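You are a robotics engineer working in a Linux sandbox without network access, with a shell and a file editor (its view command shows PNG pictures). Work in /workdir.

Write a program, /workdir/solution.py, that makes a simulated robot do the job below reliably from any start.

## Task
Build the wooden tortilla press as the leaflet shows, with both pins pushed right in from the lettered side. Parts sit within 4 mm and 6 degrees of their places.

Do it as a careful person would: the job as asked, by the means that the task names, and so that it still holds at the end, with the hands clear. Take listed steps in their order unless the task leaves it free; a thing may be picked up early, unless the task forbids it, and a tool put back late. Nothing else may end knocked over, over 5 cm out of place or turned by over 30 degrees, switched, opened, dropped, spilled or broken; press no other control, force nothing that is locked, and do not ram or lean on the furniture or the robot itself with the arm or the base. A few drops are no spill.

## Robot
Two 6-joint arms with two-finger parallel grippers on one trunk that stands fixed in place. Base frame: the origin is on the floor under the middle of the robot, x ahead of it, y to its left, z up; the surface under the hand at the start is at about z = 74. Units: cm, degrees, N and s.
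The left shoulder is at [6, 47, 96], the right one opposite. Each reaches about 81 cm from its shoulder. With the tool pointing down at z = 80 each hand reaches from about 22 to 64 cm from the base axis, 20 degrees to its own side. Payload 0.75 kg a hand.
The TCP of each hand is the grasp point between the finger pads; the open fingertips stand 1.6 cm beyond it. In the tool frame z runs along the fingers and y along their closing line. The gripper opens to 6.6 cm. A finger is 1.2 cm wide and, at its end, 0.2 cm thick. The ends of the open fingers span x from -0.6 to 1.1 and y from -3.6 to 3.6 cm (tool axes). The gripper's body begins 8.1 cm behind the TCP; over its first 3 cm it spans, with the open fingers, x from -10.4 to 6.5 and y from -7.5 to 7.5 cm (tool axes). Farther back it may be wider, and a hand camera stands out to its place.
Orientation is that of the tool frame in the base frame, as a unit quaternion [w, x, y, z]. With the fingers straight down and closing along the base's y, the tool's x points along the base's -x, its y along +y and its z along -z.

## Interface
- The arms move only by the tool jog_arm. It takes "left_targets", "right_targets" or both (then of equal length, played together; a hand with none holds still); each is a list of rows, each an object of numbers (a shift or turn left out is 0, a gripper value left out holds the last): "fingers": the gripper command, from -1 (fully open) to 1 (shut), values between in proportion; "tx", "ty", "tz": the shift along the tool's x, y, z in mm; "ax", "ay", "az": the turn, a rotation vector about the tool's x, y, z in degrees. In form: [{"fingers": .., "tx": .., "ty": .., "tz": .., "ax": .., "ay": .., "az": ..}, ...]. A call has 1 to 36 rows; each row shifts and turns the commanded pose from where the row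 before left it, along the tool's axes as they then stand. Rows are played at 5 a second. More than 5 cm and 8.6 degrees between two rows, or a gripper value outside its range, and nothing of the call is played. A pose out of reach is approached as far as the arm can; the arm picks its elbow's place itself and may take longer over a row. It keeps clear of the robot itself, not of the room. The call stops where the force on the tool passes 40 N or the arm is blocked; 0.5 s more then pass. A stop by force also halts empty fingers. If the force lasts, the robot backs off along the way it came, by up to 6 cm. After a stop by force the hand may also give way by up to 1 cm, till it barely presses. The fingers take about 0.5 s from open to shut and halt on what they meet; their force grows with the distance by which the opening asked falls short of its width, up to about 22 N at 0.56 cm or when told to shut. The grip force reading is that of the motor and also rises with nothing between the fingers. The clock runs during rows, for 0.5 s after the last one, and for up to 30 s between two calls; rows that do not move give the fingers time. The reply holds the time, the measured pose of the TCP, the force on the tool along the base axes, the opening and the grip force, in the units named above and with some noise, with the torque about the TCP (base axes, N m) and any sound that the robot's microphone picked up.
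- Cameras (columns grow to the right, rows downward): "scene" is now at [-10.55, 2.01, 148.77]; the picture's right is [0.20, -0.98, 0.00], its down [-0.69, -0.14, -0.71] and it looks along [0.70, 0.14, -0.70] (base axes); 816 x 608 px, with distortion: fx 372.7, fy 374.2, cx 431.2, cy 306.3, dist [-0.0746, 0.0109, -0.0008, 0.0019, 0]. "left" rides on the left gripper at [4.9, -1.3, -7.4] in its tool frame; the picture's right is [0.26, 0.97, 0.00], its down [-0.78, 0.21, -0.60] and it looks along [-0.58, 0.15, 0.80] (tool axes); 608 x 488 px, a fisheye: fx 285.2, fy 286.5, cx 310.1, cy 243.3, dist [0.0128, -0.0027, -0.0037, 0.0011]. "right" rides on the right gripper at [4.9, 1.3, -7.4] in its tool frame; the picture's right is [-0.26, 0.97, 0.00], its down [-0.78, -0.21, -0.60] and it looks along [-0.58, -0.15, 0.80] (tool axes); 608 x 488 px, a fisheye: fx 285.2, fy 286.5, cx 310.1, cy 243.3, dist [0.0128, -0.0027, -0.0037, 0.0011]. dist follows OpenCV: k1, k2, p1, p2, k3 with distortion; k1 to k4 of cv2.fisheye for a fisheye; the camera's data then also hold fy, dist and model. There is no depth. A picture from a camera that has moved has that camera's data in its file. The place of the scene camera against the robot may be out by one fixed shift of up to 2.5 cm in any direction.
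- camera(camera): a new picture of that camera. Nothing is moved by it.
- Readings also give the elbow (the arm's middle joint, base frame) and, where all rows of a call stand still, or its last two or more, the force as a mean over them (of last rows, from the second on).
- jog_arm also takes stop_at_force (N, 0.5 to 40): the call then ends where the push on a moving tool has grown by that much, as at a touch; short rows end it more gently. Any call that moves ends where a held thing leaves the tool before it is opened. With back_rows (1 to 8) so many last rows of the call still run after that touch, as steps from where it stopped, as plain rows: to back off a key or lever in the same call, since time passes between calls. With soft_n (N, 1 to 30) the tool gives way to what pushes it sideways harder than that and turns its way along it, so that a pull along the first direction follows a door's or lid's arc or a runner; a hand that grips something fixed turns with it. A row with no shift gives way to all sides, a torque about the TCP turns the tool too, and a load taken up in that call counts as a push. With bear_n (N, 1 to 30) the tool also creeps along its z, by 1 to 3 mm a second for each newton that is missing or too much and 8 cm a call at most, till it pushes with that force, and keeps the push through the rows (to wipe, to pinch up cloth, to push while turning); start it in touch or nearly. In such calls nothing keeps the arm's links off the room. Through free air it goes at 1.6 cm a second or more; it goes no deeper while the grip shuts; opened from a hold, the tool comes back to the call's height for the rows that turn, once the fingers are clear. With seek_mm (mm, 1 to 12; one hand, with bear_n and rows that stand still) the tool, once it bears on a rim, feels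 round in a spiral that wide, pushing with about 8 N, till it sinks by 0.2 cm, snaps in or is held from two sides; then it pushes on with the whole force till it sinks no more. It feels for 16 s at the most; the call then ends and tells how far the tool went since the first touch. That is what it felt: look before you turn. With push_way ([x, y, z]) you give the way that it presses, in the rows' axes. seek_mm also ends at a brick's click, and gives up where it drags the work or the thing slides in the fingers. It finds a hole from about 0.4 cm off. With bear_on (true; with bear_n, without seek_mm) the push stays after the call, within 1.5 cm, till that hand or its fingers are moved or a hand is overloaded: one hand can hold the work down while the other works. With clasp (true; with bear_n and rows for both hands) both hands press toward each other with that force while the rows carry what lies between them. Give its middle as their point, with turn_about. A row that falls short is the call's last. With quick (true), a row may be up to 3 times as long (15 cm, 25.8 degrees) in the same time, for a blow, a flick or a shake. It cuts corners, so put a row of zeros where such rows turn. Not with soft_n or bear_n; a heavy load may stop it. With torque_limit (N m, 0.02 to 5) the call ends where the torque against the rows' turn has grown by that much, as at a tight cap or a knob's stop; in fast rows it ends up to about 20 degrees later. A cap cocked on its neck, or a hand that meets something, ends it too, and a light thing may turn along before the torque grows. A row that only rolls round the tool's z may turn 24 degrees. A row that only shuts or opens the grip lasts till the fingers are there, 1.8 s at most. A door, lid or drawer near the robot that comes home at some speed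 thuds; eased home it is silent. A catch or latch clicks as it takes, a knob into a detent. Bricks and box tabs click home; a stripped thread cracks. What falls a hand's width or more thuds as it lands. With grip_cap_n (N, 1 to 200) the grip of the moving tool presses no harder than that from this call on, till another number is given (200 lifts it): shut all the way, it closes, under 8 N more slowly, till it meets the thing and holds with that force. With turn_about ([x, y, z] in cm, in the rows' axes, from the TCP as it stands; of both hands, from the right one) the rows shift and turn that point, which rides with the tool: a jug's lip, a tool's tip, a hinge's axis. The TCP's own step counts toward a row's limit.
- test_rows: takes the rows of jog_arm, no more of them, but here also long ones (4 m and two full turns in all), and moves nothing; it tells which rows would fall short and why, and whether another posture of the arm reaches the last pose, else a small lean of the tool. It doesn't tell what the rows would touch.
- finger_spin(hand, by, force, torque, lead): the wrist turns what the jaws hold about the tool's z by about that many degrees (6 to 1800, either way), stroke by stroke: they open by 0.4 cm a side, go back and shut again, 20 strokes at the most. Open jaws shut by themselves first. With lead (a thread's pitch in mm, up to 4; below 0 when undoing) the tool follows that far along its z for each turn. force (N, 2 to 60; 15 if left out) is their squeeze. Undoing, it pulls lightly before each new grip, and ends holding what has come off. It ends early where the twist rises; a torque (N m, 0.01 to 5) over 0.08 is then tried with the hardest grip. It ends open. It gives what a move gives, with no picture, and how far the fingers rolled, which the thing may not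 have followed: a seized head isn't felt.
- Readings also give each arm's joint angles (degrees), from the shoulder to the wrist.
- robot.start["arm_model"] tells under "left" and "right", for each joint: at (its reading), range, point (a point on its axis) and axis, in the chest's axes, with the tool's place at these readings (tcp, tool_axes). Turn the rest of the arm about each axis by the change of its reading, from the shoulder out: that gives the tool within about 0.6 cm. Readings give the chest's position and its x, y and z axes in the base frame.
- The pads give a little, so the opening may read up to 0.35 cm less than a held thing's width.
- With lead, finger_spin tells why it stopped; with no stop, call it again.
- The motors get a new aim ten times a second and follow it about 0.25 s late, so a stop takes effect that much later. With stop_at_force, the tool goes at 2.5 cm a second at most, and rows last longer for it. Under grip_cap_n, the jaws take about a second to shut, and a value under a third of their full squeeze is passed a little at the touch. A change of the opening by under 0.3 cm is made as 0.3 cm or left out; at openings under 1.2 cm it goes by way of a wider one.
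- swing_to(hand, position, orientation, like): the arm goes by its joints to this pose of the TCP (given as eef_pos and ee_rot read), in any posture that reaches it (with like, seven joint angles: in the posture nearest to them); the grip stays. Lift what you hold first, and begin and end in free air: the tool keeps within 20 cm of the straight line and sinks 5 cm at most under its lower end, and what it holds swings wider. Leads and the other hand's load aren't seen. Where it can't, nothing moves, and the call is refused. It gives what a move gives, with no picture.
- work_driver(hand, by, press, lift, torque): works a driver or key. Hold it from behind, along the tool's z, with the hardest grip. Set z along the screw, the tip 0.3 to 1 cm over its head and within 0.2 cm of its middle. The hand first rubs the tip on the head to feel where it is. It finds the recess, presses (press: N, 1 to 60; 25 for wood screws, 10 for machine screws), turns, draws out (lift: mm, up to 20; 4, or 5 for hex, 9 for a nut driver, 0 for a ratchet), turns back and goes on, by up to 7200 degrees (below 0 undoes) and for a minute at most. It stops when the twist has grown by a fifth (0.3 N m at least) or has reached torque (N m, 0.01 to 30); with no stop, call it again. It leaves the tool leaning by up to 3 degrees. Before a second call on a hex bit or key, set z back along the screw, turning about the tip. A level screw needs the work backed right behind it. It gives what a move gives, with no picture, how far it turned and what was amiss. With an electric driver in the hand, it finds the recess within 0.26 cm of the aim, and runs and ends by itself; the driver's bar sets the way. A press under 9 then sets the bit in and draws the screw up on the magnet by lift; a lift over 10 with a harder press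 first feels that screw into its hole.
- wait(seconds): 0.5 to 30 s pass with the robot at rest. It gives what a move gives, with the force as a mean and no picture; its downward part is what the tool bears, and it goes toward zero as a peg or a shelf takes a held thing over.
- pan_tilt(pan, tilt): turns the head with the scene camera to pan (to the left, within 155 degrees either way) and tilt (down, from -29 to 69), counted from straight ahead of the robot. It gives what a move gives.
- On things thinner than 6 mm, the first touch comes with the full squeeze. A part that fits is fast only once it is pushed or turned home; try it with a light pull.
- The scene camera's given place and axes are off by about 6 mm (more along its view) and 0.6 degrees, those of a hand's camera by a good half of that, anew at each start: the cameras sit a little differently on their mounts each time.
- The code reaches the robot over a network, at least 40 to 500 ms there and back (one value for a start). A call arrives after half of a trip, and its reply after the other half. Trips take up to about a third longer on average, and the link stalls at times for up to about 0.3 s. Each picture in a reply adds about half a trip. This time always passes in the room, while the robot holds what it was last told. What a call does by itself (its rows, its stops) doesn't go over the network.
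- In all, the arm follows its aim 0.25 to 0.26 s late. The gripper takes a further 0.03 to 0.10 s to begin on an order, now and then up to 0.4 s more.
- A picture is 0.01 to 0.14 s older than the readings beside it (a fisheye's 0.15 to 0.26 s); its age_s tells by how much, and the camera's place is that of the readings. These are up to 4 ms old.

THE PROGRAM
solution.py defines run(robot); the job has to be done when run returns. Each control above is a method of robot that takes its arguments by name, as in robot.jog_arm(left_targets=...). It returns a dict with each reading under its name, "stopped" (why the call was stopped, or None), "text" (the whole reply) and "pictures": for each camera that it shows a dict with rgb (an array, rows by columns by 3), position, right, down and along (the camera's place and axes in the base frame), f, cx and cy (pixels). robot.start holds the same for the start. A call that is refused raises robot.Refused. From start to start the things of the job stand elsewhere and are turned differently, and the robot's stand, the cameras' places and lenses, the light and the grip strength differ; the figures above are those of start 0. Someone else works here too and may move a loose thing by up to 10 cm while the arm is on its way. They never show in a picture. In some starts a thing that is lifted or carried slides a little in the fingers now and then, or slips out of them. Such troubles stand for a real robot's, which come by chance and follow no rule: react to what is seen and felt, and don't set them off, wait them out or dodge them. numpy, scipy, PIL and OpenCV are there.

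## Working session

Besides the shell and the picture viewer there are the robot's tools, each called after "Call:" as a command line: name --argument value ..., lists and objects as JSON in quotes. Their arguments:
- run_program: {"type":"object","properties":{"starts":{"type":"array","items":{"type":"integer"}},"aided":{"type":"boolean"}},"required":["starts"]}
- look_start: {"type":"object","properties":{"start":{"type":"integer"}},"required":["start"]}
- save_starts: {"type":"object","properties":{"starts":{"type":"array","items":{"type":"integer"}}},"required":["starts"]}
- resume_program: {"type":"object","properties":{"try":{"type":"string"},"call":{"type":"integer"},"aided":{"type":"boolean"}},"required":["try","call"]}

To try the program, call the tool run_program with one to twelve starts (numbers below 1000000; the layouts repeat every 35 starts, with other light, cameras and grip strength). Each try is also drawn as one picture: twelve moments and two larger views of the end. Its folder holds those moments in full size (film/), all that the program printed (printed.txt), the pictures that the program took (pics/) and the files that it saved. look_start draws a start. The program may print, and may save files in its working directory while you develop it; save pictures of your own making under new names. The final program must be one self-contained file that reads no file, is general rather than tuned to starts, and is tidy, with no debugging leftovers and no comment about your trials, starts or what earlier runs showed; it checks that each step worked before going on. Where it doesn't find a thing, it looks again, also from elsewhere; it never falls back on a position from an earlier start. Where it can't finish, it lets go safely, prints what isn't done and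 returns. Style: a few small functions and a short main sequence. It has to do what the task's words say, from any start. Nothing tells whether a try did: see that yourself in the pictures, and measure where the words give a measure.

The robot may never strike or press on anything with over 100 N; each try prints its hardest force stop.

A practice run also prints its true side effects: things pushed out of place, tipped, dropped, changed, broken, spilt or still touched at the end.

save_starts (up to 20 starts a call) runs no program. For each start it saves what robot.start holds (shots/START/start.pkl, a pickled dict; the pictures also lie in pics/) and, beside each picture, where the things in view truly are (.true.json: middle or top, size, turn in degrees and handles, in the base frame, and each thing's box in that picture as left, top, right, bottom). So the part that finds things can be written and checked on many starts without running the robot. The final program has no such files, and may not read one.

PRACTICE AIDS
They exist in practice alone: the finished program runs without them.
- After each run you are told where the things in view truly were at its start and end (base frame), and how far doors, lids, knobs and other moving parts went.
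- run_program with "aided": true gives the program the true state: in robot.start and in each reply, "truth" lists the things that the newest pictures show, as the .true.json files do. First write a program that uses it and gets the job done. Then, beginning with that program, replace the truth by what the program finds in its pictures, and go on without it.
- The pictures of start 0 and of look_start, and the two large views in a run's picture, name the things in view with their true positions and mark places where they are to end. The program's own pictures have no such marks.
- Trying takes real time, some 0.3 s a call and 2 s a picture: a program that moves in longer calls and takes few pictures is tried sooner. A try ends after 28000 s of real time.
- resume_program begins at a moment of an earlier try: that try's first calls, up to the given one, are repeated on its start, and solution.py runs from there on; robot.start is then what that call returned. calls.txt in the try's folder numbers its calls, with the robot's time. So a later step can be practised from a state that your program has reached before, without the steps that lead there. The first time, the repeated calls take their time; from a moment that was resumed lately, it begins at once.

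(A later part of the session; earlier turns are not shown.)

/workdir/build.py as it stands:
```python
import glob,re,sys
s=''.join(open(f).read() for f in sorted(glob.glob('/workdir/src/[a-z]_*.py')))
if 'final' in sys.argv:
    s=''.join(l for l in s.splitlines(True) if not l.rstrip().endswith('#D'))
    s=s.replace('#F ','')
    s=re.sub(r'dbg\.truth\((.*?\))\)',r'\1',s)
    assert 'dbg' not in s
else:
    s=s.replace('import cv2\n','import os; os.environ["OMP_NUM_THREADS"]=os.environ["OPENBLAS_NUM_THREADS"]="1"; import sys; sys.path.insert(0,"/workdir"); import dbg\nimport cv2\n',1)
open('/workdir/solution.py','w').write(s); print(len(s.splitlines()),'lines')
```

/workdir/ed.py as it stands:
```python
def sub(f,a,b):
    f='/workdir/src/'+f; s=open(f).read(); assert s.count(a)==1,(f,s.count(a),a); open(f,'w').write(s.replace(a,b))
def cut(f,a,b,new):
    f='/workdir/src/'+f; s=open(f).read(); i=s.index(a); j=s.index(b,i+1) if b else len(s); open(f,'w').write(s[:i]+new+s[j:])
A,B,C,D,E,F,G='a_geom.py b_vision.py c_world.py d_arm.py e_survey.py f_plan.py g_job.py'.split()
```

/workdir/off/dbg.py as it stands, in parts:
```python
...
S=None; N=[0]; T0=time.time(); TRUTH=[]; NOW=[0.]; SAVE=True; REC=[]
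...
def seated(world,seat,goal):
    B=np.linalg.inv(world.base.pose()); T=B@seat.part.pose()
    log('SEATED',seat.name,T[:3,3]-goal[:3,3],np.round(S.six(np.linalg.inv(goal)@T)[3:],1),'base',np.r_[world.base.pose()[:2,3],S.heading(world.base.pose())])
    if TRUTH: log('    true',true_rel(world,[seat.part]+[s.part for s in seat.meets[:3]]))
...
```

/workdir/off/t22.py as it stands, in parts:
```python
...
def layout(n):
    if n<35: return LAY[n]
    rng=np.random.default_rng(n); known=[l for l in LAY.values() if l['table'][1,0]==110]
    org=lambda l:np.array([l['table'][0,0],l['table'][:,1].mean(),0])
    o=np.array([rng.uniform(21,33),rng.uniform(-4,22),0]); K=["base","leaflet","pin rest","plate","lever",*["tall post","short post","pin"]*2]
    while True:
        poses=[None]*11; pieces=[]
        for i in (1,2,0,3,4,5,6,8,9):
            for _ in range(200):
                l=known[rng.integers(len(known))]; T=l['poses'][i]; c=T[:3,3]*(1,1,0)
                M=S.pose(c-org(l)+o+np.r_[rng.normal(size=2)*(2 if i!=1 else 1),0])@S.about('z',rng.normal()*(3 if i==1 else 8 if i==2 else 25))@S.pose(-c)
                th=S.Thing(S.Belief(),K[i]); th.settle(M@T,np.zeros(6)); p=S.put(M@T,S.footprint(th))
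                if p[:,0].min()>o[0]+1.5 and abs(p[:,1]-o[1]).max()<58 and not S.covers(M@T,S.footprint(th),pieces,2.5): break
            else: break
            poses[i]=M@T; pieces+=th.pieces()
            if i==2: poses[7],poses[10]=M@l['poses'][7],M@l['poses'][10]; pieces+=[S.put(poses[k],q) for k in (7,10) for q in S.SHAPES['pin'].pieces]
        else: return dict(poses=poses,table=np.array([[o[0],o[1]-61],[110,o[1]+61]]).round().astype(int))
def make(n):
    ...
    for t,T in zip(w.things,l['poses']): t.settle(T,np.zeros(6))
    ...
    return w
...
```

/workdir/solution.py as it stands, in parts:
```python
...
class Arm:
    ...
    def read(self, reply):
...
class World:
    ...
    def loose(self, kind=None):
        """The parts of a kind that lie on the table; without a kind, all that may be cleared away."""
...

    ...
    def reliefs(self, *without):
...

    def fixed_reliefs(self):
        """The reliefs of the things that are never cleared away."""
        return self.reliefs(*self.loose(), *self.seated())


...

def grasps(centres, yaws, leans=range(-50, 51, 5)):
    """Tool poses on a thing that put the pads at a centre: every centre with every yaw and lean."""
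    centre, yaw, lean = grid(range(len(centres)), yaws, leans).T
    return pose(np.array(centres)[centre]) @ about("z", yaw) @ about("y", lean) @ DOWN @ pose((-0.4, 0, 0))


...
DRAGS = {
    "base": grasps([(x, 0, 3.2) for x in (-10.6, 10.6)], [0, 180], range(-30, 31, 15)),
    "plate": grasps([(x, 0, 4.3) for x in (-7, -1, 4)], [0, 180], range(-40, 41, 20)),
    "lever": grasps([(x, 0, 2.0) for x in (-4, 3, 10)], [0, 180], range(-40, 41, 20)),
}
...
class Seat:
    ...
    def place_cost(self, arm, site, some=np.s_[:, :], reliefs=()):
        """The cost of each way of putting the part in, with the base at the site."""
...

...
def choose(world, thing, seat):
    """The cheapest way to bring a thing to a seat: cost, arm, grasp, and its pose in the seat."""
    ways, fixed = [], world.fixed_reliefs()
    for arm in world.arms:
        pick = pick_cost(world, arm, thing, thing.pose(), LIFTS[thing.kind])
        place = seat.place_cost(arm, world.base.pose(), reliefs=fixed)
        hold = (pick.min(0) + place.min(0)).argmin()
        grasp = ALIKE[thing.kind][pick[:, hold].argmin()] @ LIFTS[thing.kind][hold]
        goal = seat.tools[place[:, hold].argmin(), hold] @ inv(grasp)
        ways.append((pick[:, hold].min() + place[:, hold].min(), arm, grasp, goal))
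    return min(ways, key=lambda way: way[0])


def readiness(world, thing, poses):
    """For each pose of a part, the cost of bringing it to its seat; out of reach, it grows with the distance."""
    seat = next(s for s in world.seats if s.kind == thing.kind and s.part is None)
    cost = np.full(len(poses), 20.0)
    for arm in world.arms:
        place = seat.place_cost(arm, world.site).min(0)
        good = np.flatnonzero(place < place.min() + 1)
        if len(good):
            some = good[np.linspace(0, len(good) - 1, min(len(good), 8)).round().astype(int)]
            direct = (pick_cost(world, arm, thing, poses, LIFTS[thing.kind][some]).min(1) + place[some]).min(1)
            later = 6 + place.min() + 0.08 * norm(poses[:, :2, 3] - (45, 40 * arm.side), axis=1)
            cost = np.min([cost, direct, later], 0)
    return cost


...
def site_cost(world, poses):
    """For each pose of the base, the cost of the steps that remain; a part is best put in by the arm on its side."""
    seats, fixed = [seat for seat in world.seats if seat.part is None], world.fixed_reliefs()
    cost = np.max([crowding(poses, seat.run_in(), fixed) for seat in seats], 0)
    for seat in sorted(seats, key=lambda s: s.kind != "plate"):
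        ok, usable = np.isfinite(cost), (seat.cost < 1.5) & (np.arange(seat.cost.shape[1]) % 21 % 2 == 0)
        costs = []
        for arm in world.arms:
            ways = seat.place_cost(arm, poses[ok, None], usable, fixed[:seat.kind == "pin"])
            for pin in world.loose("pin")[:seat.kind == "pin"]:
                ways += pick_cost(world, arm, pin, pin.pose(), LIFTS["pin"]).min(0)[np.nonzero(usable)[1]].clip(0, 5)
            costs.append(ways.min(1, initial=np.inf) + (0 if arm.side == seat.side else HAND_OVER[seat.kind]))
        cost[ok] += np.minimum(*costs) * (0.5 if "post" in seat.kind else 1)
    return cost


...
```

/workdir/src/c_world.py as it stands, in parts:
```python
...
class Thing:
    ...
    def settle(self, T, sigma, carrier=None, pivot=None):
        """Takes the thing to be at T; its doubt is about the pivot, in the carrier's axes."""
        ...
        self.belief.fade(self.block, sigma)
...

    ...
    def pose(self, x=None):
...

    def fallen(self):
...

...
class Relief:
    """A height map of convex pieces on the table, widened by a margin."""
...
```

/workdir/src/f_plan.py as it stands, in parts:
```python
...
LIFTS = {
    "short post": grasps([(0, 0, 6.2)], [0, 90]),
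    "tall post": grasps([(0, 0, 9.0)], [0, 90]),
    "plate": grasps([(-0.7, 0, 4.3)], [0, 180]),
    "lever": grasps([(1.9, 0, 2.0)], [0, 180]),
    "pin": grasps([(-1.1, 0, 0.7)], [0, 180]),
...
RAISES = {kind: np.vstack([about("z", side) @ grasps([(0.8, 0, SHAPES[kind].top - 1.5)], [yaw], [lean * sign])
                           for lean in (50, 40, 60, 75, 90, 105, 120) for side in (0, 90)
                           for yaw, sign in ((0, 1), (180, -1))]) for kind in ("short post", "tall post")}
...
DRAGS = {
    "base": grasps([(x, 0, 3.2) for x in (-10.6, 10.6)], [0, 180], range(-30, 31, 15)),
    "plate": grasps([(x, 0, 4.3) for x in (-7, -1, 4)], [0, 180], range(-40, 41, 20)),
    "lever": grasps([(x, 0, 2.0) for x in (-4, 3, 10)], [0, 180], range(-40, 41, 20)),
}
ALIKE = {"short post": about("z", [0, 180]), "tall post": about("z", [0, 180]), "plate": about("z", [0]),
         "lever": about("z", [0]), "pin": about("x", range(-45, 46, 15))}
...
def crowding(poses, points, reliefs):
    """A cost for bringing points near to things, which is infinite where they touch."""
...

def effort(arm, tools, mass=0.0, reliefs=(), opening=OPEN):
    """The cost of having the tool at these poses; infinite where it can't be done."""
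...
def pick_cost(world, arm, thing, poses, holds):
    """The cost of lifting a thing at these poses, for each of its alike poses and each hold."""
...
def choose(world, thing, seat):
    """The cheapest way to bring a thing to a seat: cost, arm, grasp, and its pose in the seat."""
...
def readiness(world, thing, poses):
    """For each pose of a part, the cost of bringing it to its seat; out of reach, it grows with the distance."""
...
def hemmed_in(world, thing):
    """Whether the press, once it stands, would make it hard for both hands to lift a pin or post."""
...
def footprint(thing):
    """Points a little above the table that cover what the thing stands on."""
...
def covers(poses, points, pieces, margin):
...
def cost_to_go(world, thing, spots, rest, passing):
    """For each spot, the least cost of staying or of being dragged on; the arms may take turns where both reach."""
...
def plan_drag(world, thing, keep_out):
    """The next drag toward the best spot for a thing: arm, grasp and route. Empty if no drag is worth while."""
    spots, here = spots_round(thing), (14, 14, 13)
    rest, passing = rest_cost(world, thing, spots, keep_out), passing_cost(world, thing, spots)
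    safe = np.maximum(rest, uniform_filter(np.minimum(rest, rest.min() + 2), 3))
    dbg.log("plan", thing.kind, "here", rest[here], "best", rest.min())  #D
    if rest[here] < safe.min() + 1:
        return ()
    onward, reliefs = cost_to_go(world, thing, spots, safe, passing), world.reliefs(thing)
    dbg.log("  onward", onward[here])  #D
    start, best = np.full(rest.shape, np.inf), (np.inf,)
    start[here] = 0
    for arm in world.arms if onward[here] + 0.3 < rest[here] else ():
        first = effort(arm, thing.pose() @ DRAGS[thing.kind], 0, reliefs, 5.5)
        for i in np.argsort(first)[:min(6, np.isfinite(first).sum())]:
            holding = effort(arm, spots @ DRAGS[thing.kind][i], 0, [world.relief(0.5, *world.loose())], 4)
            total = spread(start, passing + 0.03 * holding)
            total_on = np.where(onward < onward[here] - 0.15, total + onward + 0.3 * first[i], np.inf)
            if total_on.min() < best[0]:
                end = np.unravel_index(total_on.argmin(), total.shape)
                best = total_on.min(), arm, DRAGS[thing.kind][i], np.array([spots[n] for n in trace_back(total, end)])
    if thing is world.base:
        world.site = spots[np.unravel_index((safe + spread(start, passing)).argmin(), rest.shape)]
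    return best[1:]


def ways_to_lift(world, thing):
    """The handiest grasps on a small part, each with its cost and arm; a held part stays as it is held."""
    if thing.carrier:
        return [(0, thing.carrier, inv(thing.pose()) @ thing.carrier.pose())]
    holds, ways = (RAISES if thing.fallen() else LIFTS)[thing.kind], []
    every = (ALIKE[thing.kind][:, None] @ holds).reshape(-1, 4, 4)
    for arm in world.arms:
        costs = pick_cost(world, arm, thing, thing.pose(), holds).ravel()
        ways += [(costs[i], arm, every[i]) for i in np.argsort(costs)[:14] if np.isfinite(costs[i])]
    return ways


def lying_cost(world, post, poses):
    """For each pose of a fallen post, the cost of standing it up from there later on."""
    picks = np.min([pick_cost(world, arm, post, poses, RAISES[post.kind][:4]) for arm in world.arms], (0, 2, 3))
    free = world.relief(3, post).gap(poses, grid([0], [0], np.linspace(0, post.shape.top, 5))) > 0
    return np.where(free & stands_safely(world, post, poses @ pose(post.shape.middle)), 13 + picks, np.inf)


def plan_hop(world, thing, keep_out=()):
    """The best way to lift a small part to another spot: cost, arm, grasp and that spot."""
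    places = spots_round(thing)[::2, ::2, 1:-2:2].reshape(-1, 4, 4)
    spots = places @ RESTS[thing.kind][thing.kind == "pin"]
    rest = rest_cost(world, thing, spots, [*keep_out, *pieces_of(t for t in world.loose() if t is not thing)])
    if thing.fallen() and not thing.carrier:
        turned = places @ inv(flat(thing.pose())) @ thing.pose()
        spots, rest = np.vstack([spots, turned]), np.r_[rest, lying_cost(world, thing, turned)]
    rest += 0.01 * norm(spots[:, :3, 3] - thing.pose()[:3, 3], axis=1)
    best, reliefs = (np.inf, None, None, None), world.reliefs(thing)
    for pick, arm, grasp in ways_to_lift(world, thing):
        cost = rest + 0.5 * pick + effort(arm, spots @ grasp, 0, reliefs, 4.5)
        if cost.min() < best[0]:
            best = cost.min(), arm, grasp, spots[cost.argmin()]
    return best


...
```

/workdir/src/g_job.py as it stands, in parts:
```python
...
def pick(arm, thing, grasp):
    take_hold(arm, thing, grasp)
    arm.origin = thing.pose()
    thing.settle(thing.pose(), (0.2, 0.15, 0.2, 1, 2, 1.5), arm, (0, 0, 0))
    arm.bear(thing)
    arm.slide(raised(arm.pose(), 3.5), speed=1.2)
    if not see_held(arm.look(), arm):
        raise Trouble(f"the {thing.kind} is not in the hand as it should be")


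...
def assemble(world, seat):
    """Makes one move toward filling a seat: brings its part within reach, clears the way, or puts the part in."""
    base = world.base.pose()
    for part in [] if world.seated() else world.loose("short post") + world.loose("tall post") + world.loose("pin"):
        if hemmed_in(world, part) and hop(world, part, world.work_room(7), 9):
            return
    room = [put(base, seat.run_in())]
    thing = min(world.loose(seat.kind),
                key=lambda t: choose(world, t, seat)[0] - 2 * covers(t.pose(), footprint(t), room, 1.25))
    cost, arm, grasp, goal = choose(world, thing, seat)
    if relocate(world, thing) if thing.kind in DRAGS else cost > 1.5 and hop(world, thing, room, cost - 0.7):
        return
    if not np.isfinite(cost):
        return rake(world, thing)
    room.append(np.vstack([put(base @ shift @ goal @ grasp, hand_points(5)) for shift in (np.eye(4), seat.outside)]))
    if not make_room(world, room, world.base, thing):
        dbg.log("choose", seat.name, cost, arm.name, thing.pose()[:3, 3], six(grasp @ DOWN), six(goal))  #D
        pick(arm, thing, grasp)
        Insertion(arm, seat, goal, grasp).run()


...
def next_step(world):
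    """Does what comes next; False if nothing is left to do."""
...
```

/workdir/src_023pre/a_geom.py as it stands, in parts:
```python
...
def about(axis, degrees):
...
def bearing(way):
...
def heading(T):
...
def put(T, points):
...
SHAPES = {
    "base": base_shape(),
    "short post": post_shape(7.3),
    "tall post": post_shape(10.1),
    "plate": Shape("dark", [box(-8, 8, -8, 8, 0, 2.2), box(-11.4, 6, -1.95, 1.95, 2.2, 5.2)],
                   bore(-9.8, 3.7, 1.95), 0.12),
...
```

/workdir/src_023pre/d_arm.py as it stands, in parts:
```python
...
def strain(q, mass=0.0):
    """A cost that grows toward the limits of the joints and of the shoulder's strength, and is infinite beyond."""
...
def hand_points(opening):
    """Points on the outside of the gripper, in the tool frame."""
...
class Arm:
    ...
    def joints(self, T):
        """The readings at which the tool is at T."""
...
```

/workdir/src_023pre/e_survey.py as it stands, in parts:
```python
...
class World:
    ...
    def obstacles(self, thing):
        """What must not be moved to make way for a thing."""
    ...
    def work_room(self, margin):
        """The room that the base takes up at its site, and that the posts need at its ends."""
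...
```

View /workdir/tmp/v.jpg

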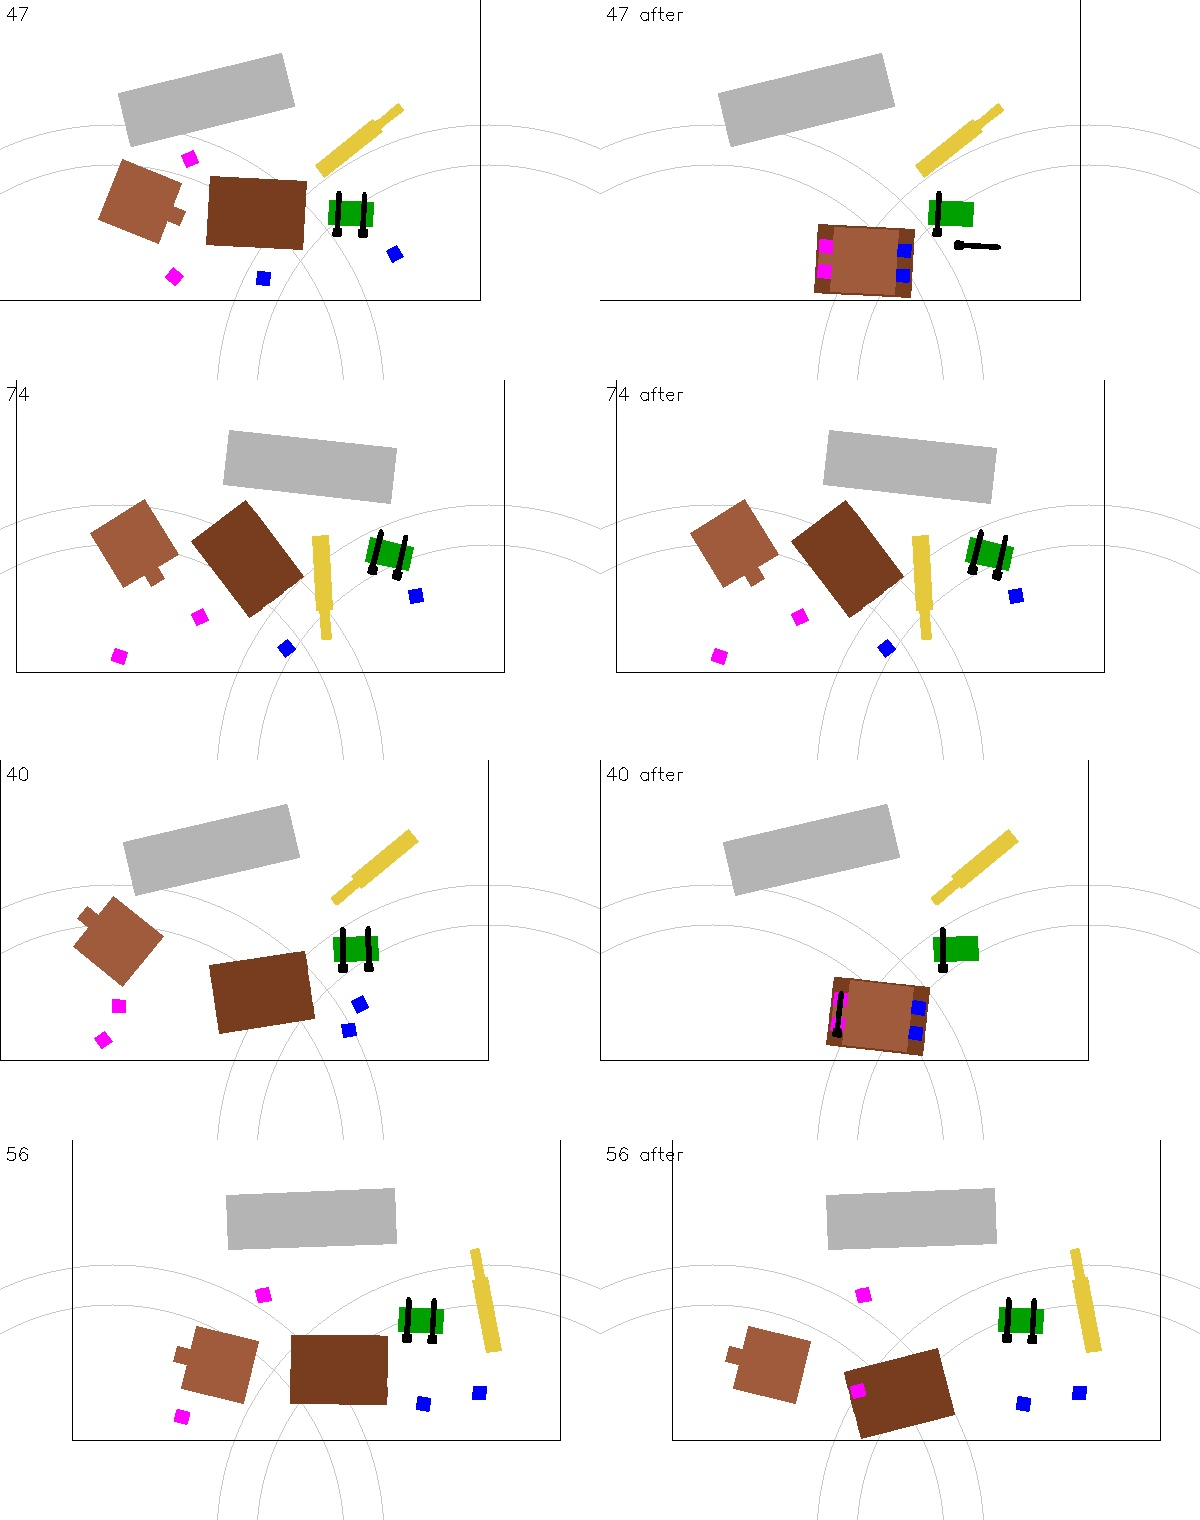

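```bash
cd /workdir && cat > t65.py <<'E'
import t22,solution as S,numpy as np
np.set_printoptions(precision=0,suppress=True,linewidth=200)
K=["base","leaflet","pin rest","plate","lever",*["tall post","short post","pin"]*2]
def stats(ls):
    D={}
    for l in ls:
        for k,T in zip(K,l['poses']):
            m=S.put(T,[S.SHAPES[k].middle])[0]; D.setdefault(k,[]).append(min(np.hypot(m[0]-6,m[1]-47*s) for s in(1,-1)))
    for k,v in D.items(): print(k,np.sort(v)[::-1][:14])
stats([t22.layout(n) for n in range(35)]); print(); stats([t22.layout(n) for n in range(35,101)])
for k in 0,3,4,2: print(K[k]); print(np.array([[*S.put(l['poses'][k],[S.SHAPES[K[k]].middle])[0][:2],S.heading(l['poses'][k])] for l in map(t22.layout,range(35))]).T)
print(np.array([l['table'].ravel() for l in map(t22.layout,range(35))]).T)
E
python3 t65.py
```

```text
base [67. 66. 65. 65. 63. 62. 62. 62. 61. 60. 59. 59. 59. 59.]
leaflet [89. 88. 87. 87. 87. 86. 86. 86. 85. 85. 85. 85. 85. 85.]
pin rest [64. 61. 58. 57. 56. 53. 53. 52. 52. 52. 51. 51. 50. 50.]
plate [64. 62. 60. 60. 59. 58. 57. 57. 57. 56. 56. 55. 52. 52.]
lever [71. 70. 70. 69. 69. 68. 66. 66. 66. 65. 65. 65. 64. 64.]
tall post [71. 69. 68. 67. 66. 66. 65. 63. 61. 60. 57. 57. 57. 56.]
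short post [71. 68. 66. 66. 61. 61. 57. 56. 55. 55. 54. 54. 53. 52.]
pin [67. 62. 61. 60. 59. 58. 57. 56. 56. 55. 55. 55. 55. 54.]

base [70. 66. 66. 65. 65. 65. 65. 64. 64. 64. 64. 63. 63. 63.]
leaflet [94. 92. 92. 91. 89. 88. 88. 88. 88. 88. 87. 87. 87. 87.]
pin rest [68. 63. 63. 61. 61. 61. 61. 59. 59. 58. 57. 57. 57. 57.]
plate [60. 59. 59. 59. 59. 59. 58. 58. 57. 56. 56. 55. 54. 54.]
lever [77. 77. 77. 75. 75. 73. 72. 71. 71. 70. 70. 70. 69. 68.]
tall post [73. 70. 68. 68. 67. 67. 64. 61. 61. 60. 60. 59. 58. 56.]
short post [71. 62. 60. 60. 60. 60. 59. 58. 57. 56. 54. 54. 53. 53.]
pin [70. 66. 66. 65. 64. 63. 63. 63. 61. 61. 60. 60. 60. 60.]
base
[[  57.   44.   53.   50.   39.   44.   52.   44.   59.   46.   56.   47.   42.   45.   40.   52.   35.   55.   54.   50.   47.   46.   45.   54.   41.   46.   46.   52.   52.   49.   45.   45.
    49.   51.   48.]
 [  17.   -7.   -5.  -11.   19.    1.  -15.  -10.    6.    8.   -3.    5.    8.   -3.   21.   12.    2.    4.    8.   -4.    6.    6.    9.   -3.   -4.   -7.   -5.    9.   17.   -9.   16.    4.
     1.    5.   12.]
 [ -81. -100.  -25. -114.   89.  -88.    0.  108.  154.  -90.  166.  176.  -99.   96. -106.  155.  -82.  -32.  170.  -97.   -3.   32.  177.  -89.   86.  123.  179.   80.  -87. -101. -135.   89.
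   -94.  143.  126.]]
plate
[[  45.   59.   59.   53.   48.   52.   60.   47.   55.   56.   62.   62.   67.   54.   50.   52.   56.   61.   69.   46.   47.   62.   62.   47.   51.   57.   51.   48.   48.   60.   42.   55.
    51.   57.   57.]
 [  52.   21.   33.   33.   50.   32.   21.   27.   36.   45.   24.   32.   37.   26.   55.   48.   47.   31.   34.   39.   38.   36.   38.   36.   34.   23.   20.   47.   55.   32.   56.   33.
    28.   37.   50.]
 [ -92.  -98.  -30.  -91.   44.   -4.  103.  -20.  -56.   22. -117.   68.  -87.   20.  168.  -15. -112.    4.  179.   93.   23. -165. -157.  -24. -134.   43.  -99.   93.  169. -176.  -88.  -26.
   166. -121.   25.]]
lever
[[  71.   62.   61.   70.   61.   63.   61.   59.   64.   61.   65.   66.   70.   76.   57.   47.   68.   66.   65.   70.   48.   68.   59.   60.   72.   68.   69.   47.   62.   71.   53.   60.
    54.   59.   66.]
 [ -21.  -24.  -33.  -28.  -12.   -6.  -47.  -39.  -23.  -14.  -36.  -23.  -38.  -37.    9.   -7.  -33.  -38.  -35.  -22.  -34.  -20.  -40.  -37.  -27.  -32.  -36.  -26.  -20.  -34.  -30.   -9.
   -43.  -24.  -22.]
 [ 176.   98.  -84.  -89.  -87.  -78.  165.  -92.  -89.  -80.   95.   96.   91.  146.  -88.   -2.   96.   97. -170.  103.    6.   97.   -3.  -85.  -60.  111.  -35.   -4.  -88.  173. -179.   93.
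  -178.  -88.  -82.]]
pin rest
[[  54.   46.   39.   55.   34.   50.   59.   49.   49.   35.   52.   42.   45.   46.   48.   51.   47.   46.   51.   50.   47.   42.   50.   40.   51.   49.   45.   53.   37.   46.   50.   45.
    36.   45.   55.]
 [  -5.  -32.  -36.  -38.  -12.  -20.  -30.  -32.  -20.  -13.  -33.  -22.  -17.  -38.   -9.  -19.  -23.  -38.  -20.  -25.  -17.  -24.  -26.  -24.  -26.  -31.  -34.  -13.   -6.  -33.  -17.  -21.
   -25.  -18.  -11.]
 [-116.  -92.  -89.  -66.  -67.  -83.  -91.  -83.  -56.  -73. -108. -101.  -90. -113.  -72. -110. -108.  -84.  -89.  -67.  -89. -100.  -97.  -54.  -79.  -83.  -99.  -91.   76.  -84. -101. -125.
   -88. -103.  -82.]]
[[ 28  25  25  25  25  25  25  25  25  25  25  25  25  25  25  26  25  25  34  25  25  25  25  25  29  31  24  30  26  24  20  28  29  25  26]
 [-40 -45 -45 -45 -45 -45 -45 -45 -45 -45 -45 -45 -45 -45 -45 -52 -45 -45 -51 -45 -45 -45 -45 -45 -54 -61 -65 -46 -42 -61 -45 -52 -56 -57 -42]
 [110 100 100 100 100 100 100 100 100 100 100 100 100 100 100 110 100 100 110 100 100 100 100 100 110 110 110 110 110 110 110 110 110 110 110]
 [ 84  75  75  75  75  75  75  75  75  75  75  75  75  75  75  72  75  75  73  75  75  75  75  75  68  61  57  75  81  63  75  70  65  63  82]]
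```

```bash
cd /workdir && python3 - <<'E'
from ed import *
sub(F,'def grasps(centres, yaws, leans=range(-50, 51, 5)):','LEANS = range(-70, 71, 5)\n\n\ndef grasps(centres, yaws, leans=LEANS):')
sub(F,'[0, 180], range(-30, 31, 15))','[0, 180], range(-45, 46, 15))')
sub(F,'for x in (-7, -1, 4)], [0, 180], range(-40, 41, 20))','for x in (-7, -1, 4)], [0, 180], range(-60, 61, 20))')
sub(F,'for x in (-4, 3, 10)], [0, 180], range(-40, 41, 20))','for x in (-4, 3, 10)], [0, 180], range(-60, 61, 20))')
sub(F,'np.arange(seat.cost.shape[1]) % 21 % 2 == 0','np.arange(seat.cost.shape[1]) % len(LEANS) % 2 == 0')
sub(F,'''    ways, fixed = [], world.fixed_reliefs()
''','''    ways, fixed = [], world.fixed_reliefs(thing)
''')
sub(F,'''    cost = np.full(len(poses), 20.0)
    for arm in world.arms:
        place = seat.place_cost(arm, world.site).min(0)
''','''    cost, fixed = np.full(len(poses), 20.0), world.fixed_reliefs(thing)
    for arm in world.arms:
        place = seat.place_cost(arm, world.site, reliefs=fixed).min(0)
''')
sub(E,'''    def fixed_reliefs(self):
        """The reliefs of the things that are never cleared away."""
        return self.reliefs(*self.loose(), *self.seated())''','''    def fixed_reliefs(self, *without):
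        """The reliefs of the things that are never cleared away."""
        return self.reliefs(*self.loose(), *self.seated(), *without)''')
s=open('t22.py').read()
s=s.replace("if p[:,0].min()>o[0]+1.5 and","m=S.put(M@T,[th.shape.middle])[0]\n                if (i==1 or min(np.hypot(m[0]-6,m[1]-47*q) for q in(1,-1))<(68 if i==2 else 71.5)) and p[:,0].min()>o[0]+1.5 and")
open('t22.py','w').write(s)
E
python3 build.py; cat > off.sh <<'E'
#!/bin/bash
# off.sh OUT N... : offline planner on a frozen copy, in the background
o=$1; shift; cd /workdir; mkdir -p off; cp solution.py dbg.py lib0.py t16.py t22.py off/; cd off
sed -i "s#os.chdir('tmp'); open('log.txt','w')#os.chdir('off'); open('log.txt','w')#" t22.py
nohup nice -n 19 python3 t22.py "$@" > ../tmp/$o.txt 2>&1 &
E
chmod +x off.sh; ./off.sh all2 47 56 58 63 64 74 79 90 98 $(seq 0 34) $(seq 101 160); sleep 500; cat tmp/all2.txt
```

```text
1792 lines
47 rest(52,-13) 33s H:t/r D:ba/l(40,9,-93) | 0.0l 0.5l 0.1r 0.0r 0.0l 3.2r 0.8r 0.5r
56 rest(60,-30) 24s D:pl/l(49,32,-104) D:ba/r(42,0,-76) TROUBLE the short post can't be moved to a better place | 0.0l
58 rest(48,-13) 37s H:t/r D:ba/l(39,10,-89) H:p/r H:p/l D:le/r(60,-25,-111) | 0.0l 0.2l 0.1r 0.0r 0.0l 0.7l 0.9r 0.5r
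63 rest(48,-9) 31s D:ba/l(40,9,-146) H:p/r R:lever R:lever D:le/r(43,-27,-32) H:p/r | 0.1l 0.0l 0.0r 0.1r 0.7l 1.3l 0.7r 1.8l
64 rest(57,-17) 43s D:ba/l(50,7,-153) H:t/r H:s/l D:ba/r(40,3,-93) | 0.0l 0.0l 0.0r 0.0r 0.5l 0.8r 0.3r 0.6r
74 rest(61,-22) 118s H:t/r H:t/r H:s/l D:pl/l(56,45,46) H:t/r H:t/r H:t/r H:t/r D:le/r(45,-32,93) D:ba/r(42,3,-83) | 0.0l 0.5l 0.0r 0.0r 0.7l 0.7r 0.3r 0.6r
79 rest(49,-22) 235s H:s/l H:s/l H:s/l H:s/l H:s/l H:s/l H:s/l H:s/l H:s/l H:s/l H:s/l H:s/l H:s/l H:s/l H:s/l H:s/l H:s/l H:s/l H:s/l H:s/l H:s/l H:s/l H:s/l H:s/l H:s/l H:s/l H:s/l H:s/l H:s/l H:s/l H:s/l H:s/l H:s/l H:s/l H:s/l H:s/l H:s/l H:s/l H:s/l |
90 rest(40,-9) 19s D:ba/l(39,12,-149) H:t/r H:p/r | 0.0l 0.0l 0.0r 0.2r 0.0l 1.3l 1.9r 1.4l
98 rest(57,-9) 26s H:t/r D:ba/l(42,8,-104) TROUBLE the pin can't be moved to a better place | 0.0l 0.0l 0.0r 0.0r 0.4l
0 rest(54,-5) 33s H:t/r D:ba/l(39,11,-141) D:le/r(63,-29,161) | 0.0l 0.0l 0.0r 0.1r 0.0l 1.3l 0.9r 2.3l
1 rest(46,-32) 45s H:t/r H:s/l H:t/r D:ba/r(40,3,-85) D:pl/l(55,32,-53) D:le/r(58,-30,113) | 0.0l 0.0l 0.0r 0.0r 0.5l 0.8r 0.3r 0.5r
2 rest(39,-36) 26s H:s/l D:ba/l(41,3,-85) | 0.0l 0.0l 0.0r 0.0r 1.0l 0.8r 0.5r 0.5r
3 rest(55,-38) 42s H:s/l H:t/r H:t/r D:ba/r(40,3,-84) R:lever D:le/r(58,-14,-110) | 0.0l 0.0l 0.0r 0.0r 0.5l 0.7r 0.3r 0.5r
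4 rest(34,-12) 27s D:ba/l(41,13,-106) H:t/l D:le/r(55,-18,-102) | 0.1l 0.4l 0.1r 0.0l 0.0l 1.6l 1.9r 1.0r
5 rest(50,-20) 24s D:ba/l(42,3,-88) R:lever D:le/r(61,-35,-128) | 0.0l 0.0l 0.0r 0.0r 1.2l 0.8r 0.2r 0.5r
6 rest(59,-30) 28s H:s/l D:ba/r(40,-3,-75) D:pl/l(49,33,58) D:le/r(39,-35,135) | 0.0l 0.0l 0.0r 0.0r 1.4l 1.1r 0.0r 0.5r
7 rest(49,-32) 44s D:ba/r(44,-8,-27) H:s/l D:ba/l(42,2,-87) D:pl/l(48,37,-80) D:le/r(61,-35,-107) | 0.0l 0.0l 0.0r 0.0r 1.0l 0.8r 0.2r 0.5r
8 rest(49,-20) 39s H:s/l D:ba/l(51,6,-161) D:ba/r(41,6,-86) D:le/r(60,-29,-119) | 0.0l 0.0l 0.0r 0.0r 0.2l 0.9r 0.4r 0.5r
9 rest(35,-13) 15s R:lever | 0.0l 0.0l 0.6r 0.1r 0.8l 0.8l 2.6r 0.5r
10 rest(52,-33) 44s H:t/r D:ba/r(40,3,-89) H:s/l D:pl/l(49,35,-102) R:lever D:le/r(35,-34,90) | 0.0l 0.0l 0.0r 0.0r 0.5l 0.8r 0.1r 0.5r
11 rest(42,-22) 38s H:t/r D:ba/l(41,5,-94) D:pl/l(54,40,53) R:lever D:le/r(54,-33,90) | 0.0l 0.0l 0.0r 0.0r 0.4l 1.0r 0.3r 0.5r
```

```bash
cd /workdir && time python3 t64.py 79:3 98:30 74:30; python3 - <<'E'
import t22,solution as S,numpy as np
np.set_printoptions(precision=1,suppress=True,linewidth=200)
w=t22.make(56)
for t in w.things[5:]:
    if t.kind=='short post':
        print(t.pose()[:2,3],S.heading(t.pose()))
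        tools=t.pose()@S.ALIKE[t.kind][:,None]@S.LIFTS[t.kind]
        q=w.arms[0].joints(tools).reshape(-1,6); i=np.argsort(-q[:,2])[:6]; print(q[i],S.strain(q[i]))
E
```

```text
== 79 H:s/l H:s/l
  onward 4.40
hop short post left 20.00 inf [35.5  15.59] [35.5  15.59] [ 0.4  0.   6.2  0.  -0.   0. ]
plan base here inf best 1.76
  onward 4.40
hop short post left 20.00 inf [35.5  15.59] [35.5  15.59] [ 0.4  0.   6.2  0.  -0.   0. ]
== 98 H:t/r D:ba/l(42,8,-104)
choose tall post 1 0.03 right [38.34 -9.25 74.  ] [  0.39   0.     9.07   0.   -10.     0.  ] [  9.8    3.15   1.2   -0.    -0.   180.  ]
choose tall post 2 0.01 right [ 44.27 -13.5   73.95] [ 0.4   0.    9.03  0.   -5.    0.  ] [  9.8   -3.15   1.2   -0.     0.   180.  ]
plan plate here 0.37 best 0.37
choose plate 0.37 left [52.51 51.93 74.  ] [ -1.08   0.     4.16 -31.26   0.   177.27] [ 0.   0.   2.8 -0.  -0.   0. ]
TROUBLE the pin can't be moved to a better place
== 74 H:t/r H:t/r H:s/l D:pl/l(56,45,46) H:t/r H:t/r H:t/r H:t/r D:le/r(45,-32,93) D:ba/r(42,3,-83)
choose plate 0.67 left [56.02 45.47 74.  ] [ -1.06   0.     4.13 -38.96   0.   175.73] [ 0.  -0.   2.8 -0.   0.  -0. ]
choose pin 1 0.74 right [ 57.07 -24.5   76.2 ] [ -0.71   0.     0.8    0.   -15.     0.  ] [-9.8  -4.25  6.5  11.77 11.77 89.44]
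plan lever here 0.30 best 0.30
choose lever 0.30 right [ 44.99 -31.83  74.  ] [ 2.28  0.    1.86  0.   20.    0.  ] [-1.55  0.    8.    0.    0.    0.  ]
choose pin 2 0.61 right [ 58.44 -18.33  76.2 ] [-0.71 -0.2   0.74 14.96 -9.94 -1.31] [  9.8   -4.25   9.3  -11.77 -11.77  89.44]
[35.8 29.5] -104.0785388709295
[[ -46.7   41.6  142.8  148.3   68.7  177.5]
 [ -47.3   43.9  142.7  148.2   70.6   -3.9]
 [ -46.    39.   142.6  148.6   61.4   -1. ]
 [ -48.    46.7  142.5  147.6   77.8  174.7]
 [ -45.4   36.8  142.4  148.5   59.3 -179.5]
 [ -48.5   49.1  142.2  147.3   79.5   -6.5]] [inf inf inf inf inf inf]
[66.2  9.1] -167.9001895283641
[[-45.1  89.8  18.6  78.3  53.8  81.4]
 [-44.9  89.3  18.2  77.7  53.8 -97.4]
 [-44.6  88.9  17.2  70.5  53.5  87.9]
 [-44.3  88.8  16.   69.6  53.7 -90.4]
 [-44.   89.1  13.8  62.2  54.4  95.6]
 [-19.   92.5  13.1 -76.1  56.  -84.3]] [inf inf inf inf inf inf]
real	2m12.297s
user	2m26.835s
sys	0m6.153s
```

View /workdir/tmp/v.jpg

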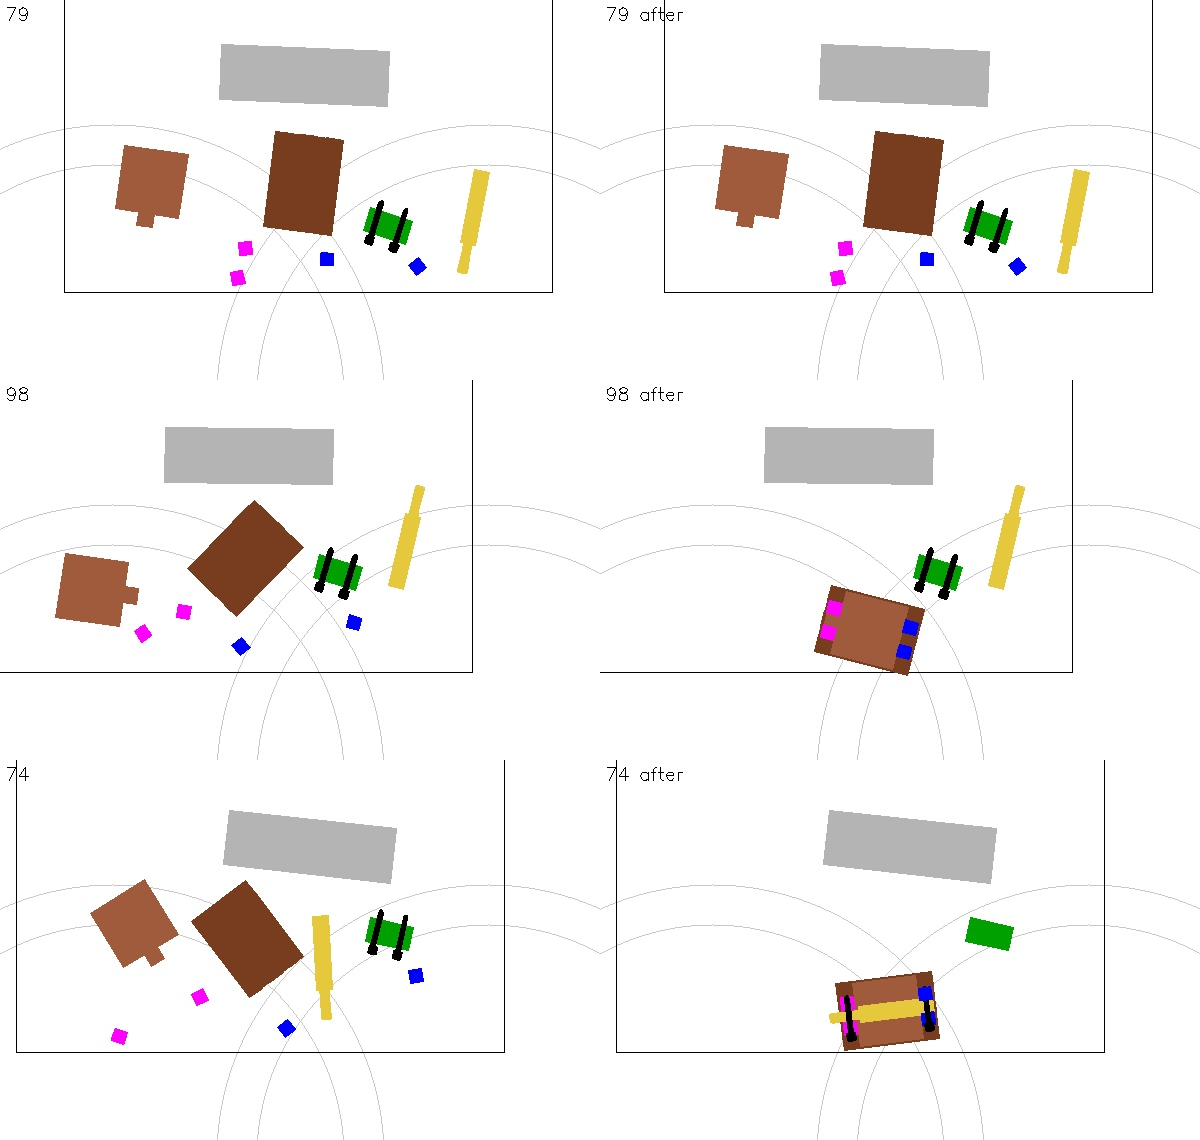

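```bash
cd /workdir && python3 - <<'E'
from ed import *
sub(F,'''        first = effort(arm, thing.pose() @ DRAGS[thing.kind], 0, reliefs, 5.5)
''','''        first = effort(arm, tools, 0, hard, 5.5) + crowded
''')
sub(F,'''    onward, reliefs = cost_to_go(world, thing, spots, safe, passing), world.reliefs(thing)
''','''    onward, tools = cost_to_go(world, thing, spots, safe, passing), thing.pose() @ DRAGS[thing.kind]
    hard = world.reliefs(*(t for t in world.loose() if t not in world.obstacles(thing)))
    crowded = crowding(tools, hand_points(5.5), world.reliefs(thing)).clip(0, 3)
''')
cut(F,'def ways_to_lift(','def lying_cost(','''def ways_to_lift(world, thing):
    """The handiest grasps on a small part, with cost and arm; if need be, a standing post is taken a little askew."""
    if thing.carrier:
        return [(0, thing.carrier, inv(thing.pose()) @ thing.carrier.pose())]
    holds, ways = (RAISES if thing.fallen() else LIFTS)[thing.kind], []
    for turns in ([0], [-20, 20])[:1 if thing.fallen() or thing.kind == "pin" else 2]:
        turned = (about("z", turns)[:, None] @ holds).reshape(-1, 4, 4)
        every = (ALIKE[thing.kind][:, None] @ turned).reshape(-1, 4, 4)
        for arm in world.arms:
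            costs = pick_cost(world, arm, thing, thing.pose(), turned).ravel()
            ways += [(costs[i], arm, every[i]) for i in np.argsort(costs)[:14] if np.isfinite(costs[i])]
        if ways:
            break
    return ways


def squaring(grasp):
    """The turn that the closing fingers give a thing that they take askew."""
    return about("z", (bearing(grasp[:3, 1]) + 45) % 90 - 45)


''')
sub(F,'effort(arm, spots @ grasp, 0, reliefs, 4.5)','effort(arm, spots @ inv(squaring(grasp)) @ grasp, 0, reliefs, 4.5)')
sub(G,'''    arm.origin = thing.pose()
    thing.settle(thing.pose(), (0.2, 0.15, 0.2, 1, 2, 1.5), arm, (0, 0, 0))
''','''    arm.origin = thing.pose() @ squaring(grasp)
    thing.settle(arm.origin, (0.2, 0.15, 0.2, 1, 2, 1.5), arm, (0, 0, 0))
''')
E
python3 build.py; python3 - <<'E'
import t22,solution as S,numpy as np
np.set_printoptions(precision=1,suppress=True,linewidth=200)
w=t22.make(98)
for i in range(3): S.next_step(w)
print(t22.OUT)
press = [S.put(w.site @ s.at, piece) for s in w.seats if s.kind != "pin" for piece in S.SHAPES[s.kind].pieces]
for t in w.loose('pin'):
    tools=t.pose() @ S.ALIKE[t.kind][:, None] @ S.LIFTS[t.kind]
    print(t.pose()[:2,3],S.hemmed_in(w,t),[S.effort(a,tools,0,[S.Relief(press,1.5)],4.2).min() for a in w.arms],[round(x[0],1) for x in S.ways_to_lift(w,t)][:3],S.plan_hop(w,t,w.work_room(7))[0])
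try:
  for i in range(30): S.next_step(w)
except S.Trouble as e: print(e)
for t in w.loose('pin'):
    print(t.pose()[:2,3],[round(x[0],1) for x in S.ways_to_lift(w,t)][:3],S.plan_hop(w,t)[0])
E
cat tmp/all2.txt | tail -n +22 | cut -c1-200
```

```text
1803 lines
['H:t/r', 'D:ba/l(42,8,-104)']
[54.1 -5.2] False [np.float64(inf), np.float64(0.22818803650364056)] [np.float64(2.3), np.float64(2.4), np.float64(2.5)] 12.402266609178161
[ 52.4 -11.3] False [np.float64(inf), np.float64(0.034040990820990116)] [np.float64(0.6), np.float64(0.7), np.float64(0.8)] 11.7836700796877
the pin can't be moved to a better place
[54.1 -5.2] [np.float64(0.9), np.float64(1.1), np.float64(1.3)] inf
[ 52.4 -11.3] [np.float64(0.6), np.float64(0.6), np.float64(0.6)] 4.441483023825693
12 rest(45,-17) 67s D:ba/l(42,8,-84) R:plate D:pl/l(55,41,-65) R:lever D:le/r(43,-34,-21) | 0.0l 0.9l 0.2r 0.0r 0.1l 1.3r 1.1r 0.5r
13 rest(46,-38) 19s D:ba/r(41,-3,-69) D:le/r(60,-35,131) | 0.0l 0.0l 0.0r 0.0r 1.9l 1.0r 0.1r 0.5r
14 rest(48,-9) 84s D:ba/l(40,15,-106) H:t/r H:p/r D:le/l(57,35,-58) | 0.1l 0.7l 0.0l 0.1r 0.0l 0.5l 0.0l 1.0r
15 rest(51,-19) 107s H:t/r H:t/r D:le/r(41,-31,133) D:ba/l(40,4,-85) | 0.0l 0.0l 0.0r 0.0r 0.6l 0.8r 0.2r 0.5r
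16 rest(47,-23) 62s D:ba/l(41,4,-82) H:s/l H:t/l R:lever D:le/r(47,-37,-1) | 0.0l 0.0l 0.0r 0.0r 0.8l 0.8r 0.3r 0.5r
17 rest(46,-38) 51s H:s/l D:ba/l(41,2,-92) D:pl/l(56,37,34) R:lever D:le/r(58,-33,121) | 0.0l 0.0l 0.0r 0.0r 0.9l 0.8r 0.1r 0.5r
```

```bash
cd /workdir && pkill -f t22.py; python3 - <<'E'
from ed import *
sub(F,'''thing.pose(), turned).ravel()
''','''thing.pose(), turned).ravel() + 3 * abs(every[:, 2, 1])
''')
sub(G,'''    thing = min(world.loose(seat.kind),
                key=lambda t: choose(world, t, seat)[0] - 2 * covers(t.pose(), footprint(t), room, 1.25))
''','''    thing = min(world.loose(seat.kind),
                key=lambda t: readiness(world, t, t.pose()[None])[0] - 2 * covers(t.pose(), footprint(t), room, 1.25))
''')
E
python3 build.py; ./off.sh all3 56 79 98 $(seq 101 170); sleep 300; cat tmp/all3.txt | cut -c1-200
```

```text
1803 lines
56 rest(60,-30) 40s D:pl/l(49,32,-104) D:ba/r(42,0,-76) H:s/l D:le/r(61,-50,-139) | 0.0l 0.3l 0.0r 0.0r 1.0l 0.6r 0.1r 0.5r
79 rest(49,-22) 45s H:t/r H:s/l H:s/l D:ba/r(41,3,-82) D:pl/l(56,37,-54) | 0.0l 0.0l 0.0r 0.0r 0.5l 0.7r 0.2r 0.5r
98 rest(57,-9) 27s H:t/r D:ba/l(42,8,-104) TROUBLE the pin can't be moved to a better place | 0.0l 0.0l 0.0r 0.0r 0.4l
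101 rest(53,-22) 42s H:s/l D:ba/l(50,7,-146) D:ba/r(42,3,-86) H:t/r D:pl/l(45,37,-177) D:le/r(63,-44,-142) | 0.0l 0.0l 0.0r 0.0r 0.7l 0.8r 0.2r 0.5r
102 rest(30,-16) 17s D:ba/l(42,6,-87) | 0.0l 0.0l 0.1r 0.3r 0.3l 0.8l 1.1r 0.5r
103 rest(41,-31) 30s H:s/l D:ba/r(41,2,-78) D:le/r(54,-34,90) | 0.0l 0.0l 0.0r 0.0r 0.6l 0.6r 0.2r 0.5r
104 rest(57,-19) 31s H:t/r D:ba/l(39,4,-87) D:le/r(63,-36,-132) | 0.0l 0.0l 0.0r 0.0r 0.7l 0.8r 0.2r 0.5r
105 rest(54,-5) 25s D:ba/l(40,9,-99) H:t/r | 0.0l 0.0l 0.0r 0.0r 0.1l 2.9l 0.7r 0.9r
106 rest(60,-35) 39s H:s/l D:ba/r(41,0,-87) D:pl/l(50,32,-100) H:s/l H:t/r D:le/r(61,-54,-146) | 0.0l 0.0l 0.0r 0.0r 1.2l 0.6r 0.0r 0.5r
107 rest(39,-14) 50s H:t/r D:ba/l(41,10,-99) D:pl/l(50,41,-100) | 0.0l 0.0l 0.1r 0.1r 0.0l 1.6l 1.4r 0.0r
108 rest(53,-17) 27s D:ba/l(40,6,-77) H:t/r D:le/r(63,-40,-137) | 0.0l 0.0l 0.1r 0.0r 1.0l 1.3r 0.6r 0.5r
109 rest(44,-12) 52s H:t/l D:ba/l(42,11,-88) D:pl/l(54,47,39) H:p/r R:lever R:lever D:le/r(54,-31,-99) | 0.0l 0.0l 0.3r 0.2l 0.0l 1.0l 2.0r 0.5r
110 rest(63,-20) 41s D:ba/r(52,-4,29) H:t/r D:ba/r(46,-4,-16) D:ba/l(42,2,-91) | 0.0l 0.0l 0.0r 0.0r 0.9l 0.9r 0.7r 0.7r
111 rest(35,-23) 36s D:ba/r(42,2,-84) D:pl/l(55,37,35) D:le/r(54,-34,-81) | 0.0l 0.0l 0.0r 0.0r 0.8l 0.7r 0.2r 0.0r
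112 rest(28,-11) 39s H:t/r D:ba/l(42,5,-85) D:le/r(58,-28,-113) | 0.0l 0.0l 0.1r 0.0r 0.5l 0.6l 0.6r 0.5r
113 rest(44,-31) 30s D:ba/r(41,2,-89) R:lever D:le/r(58,-37,-91) | 0.0l 0.5l 0.0r 0.0r 0.7l 0.8r 0.2r 0.5r
```

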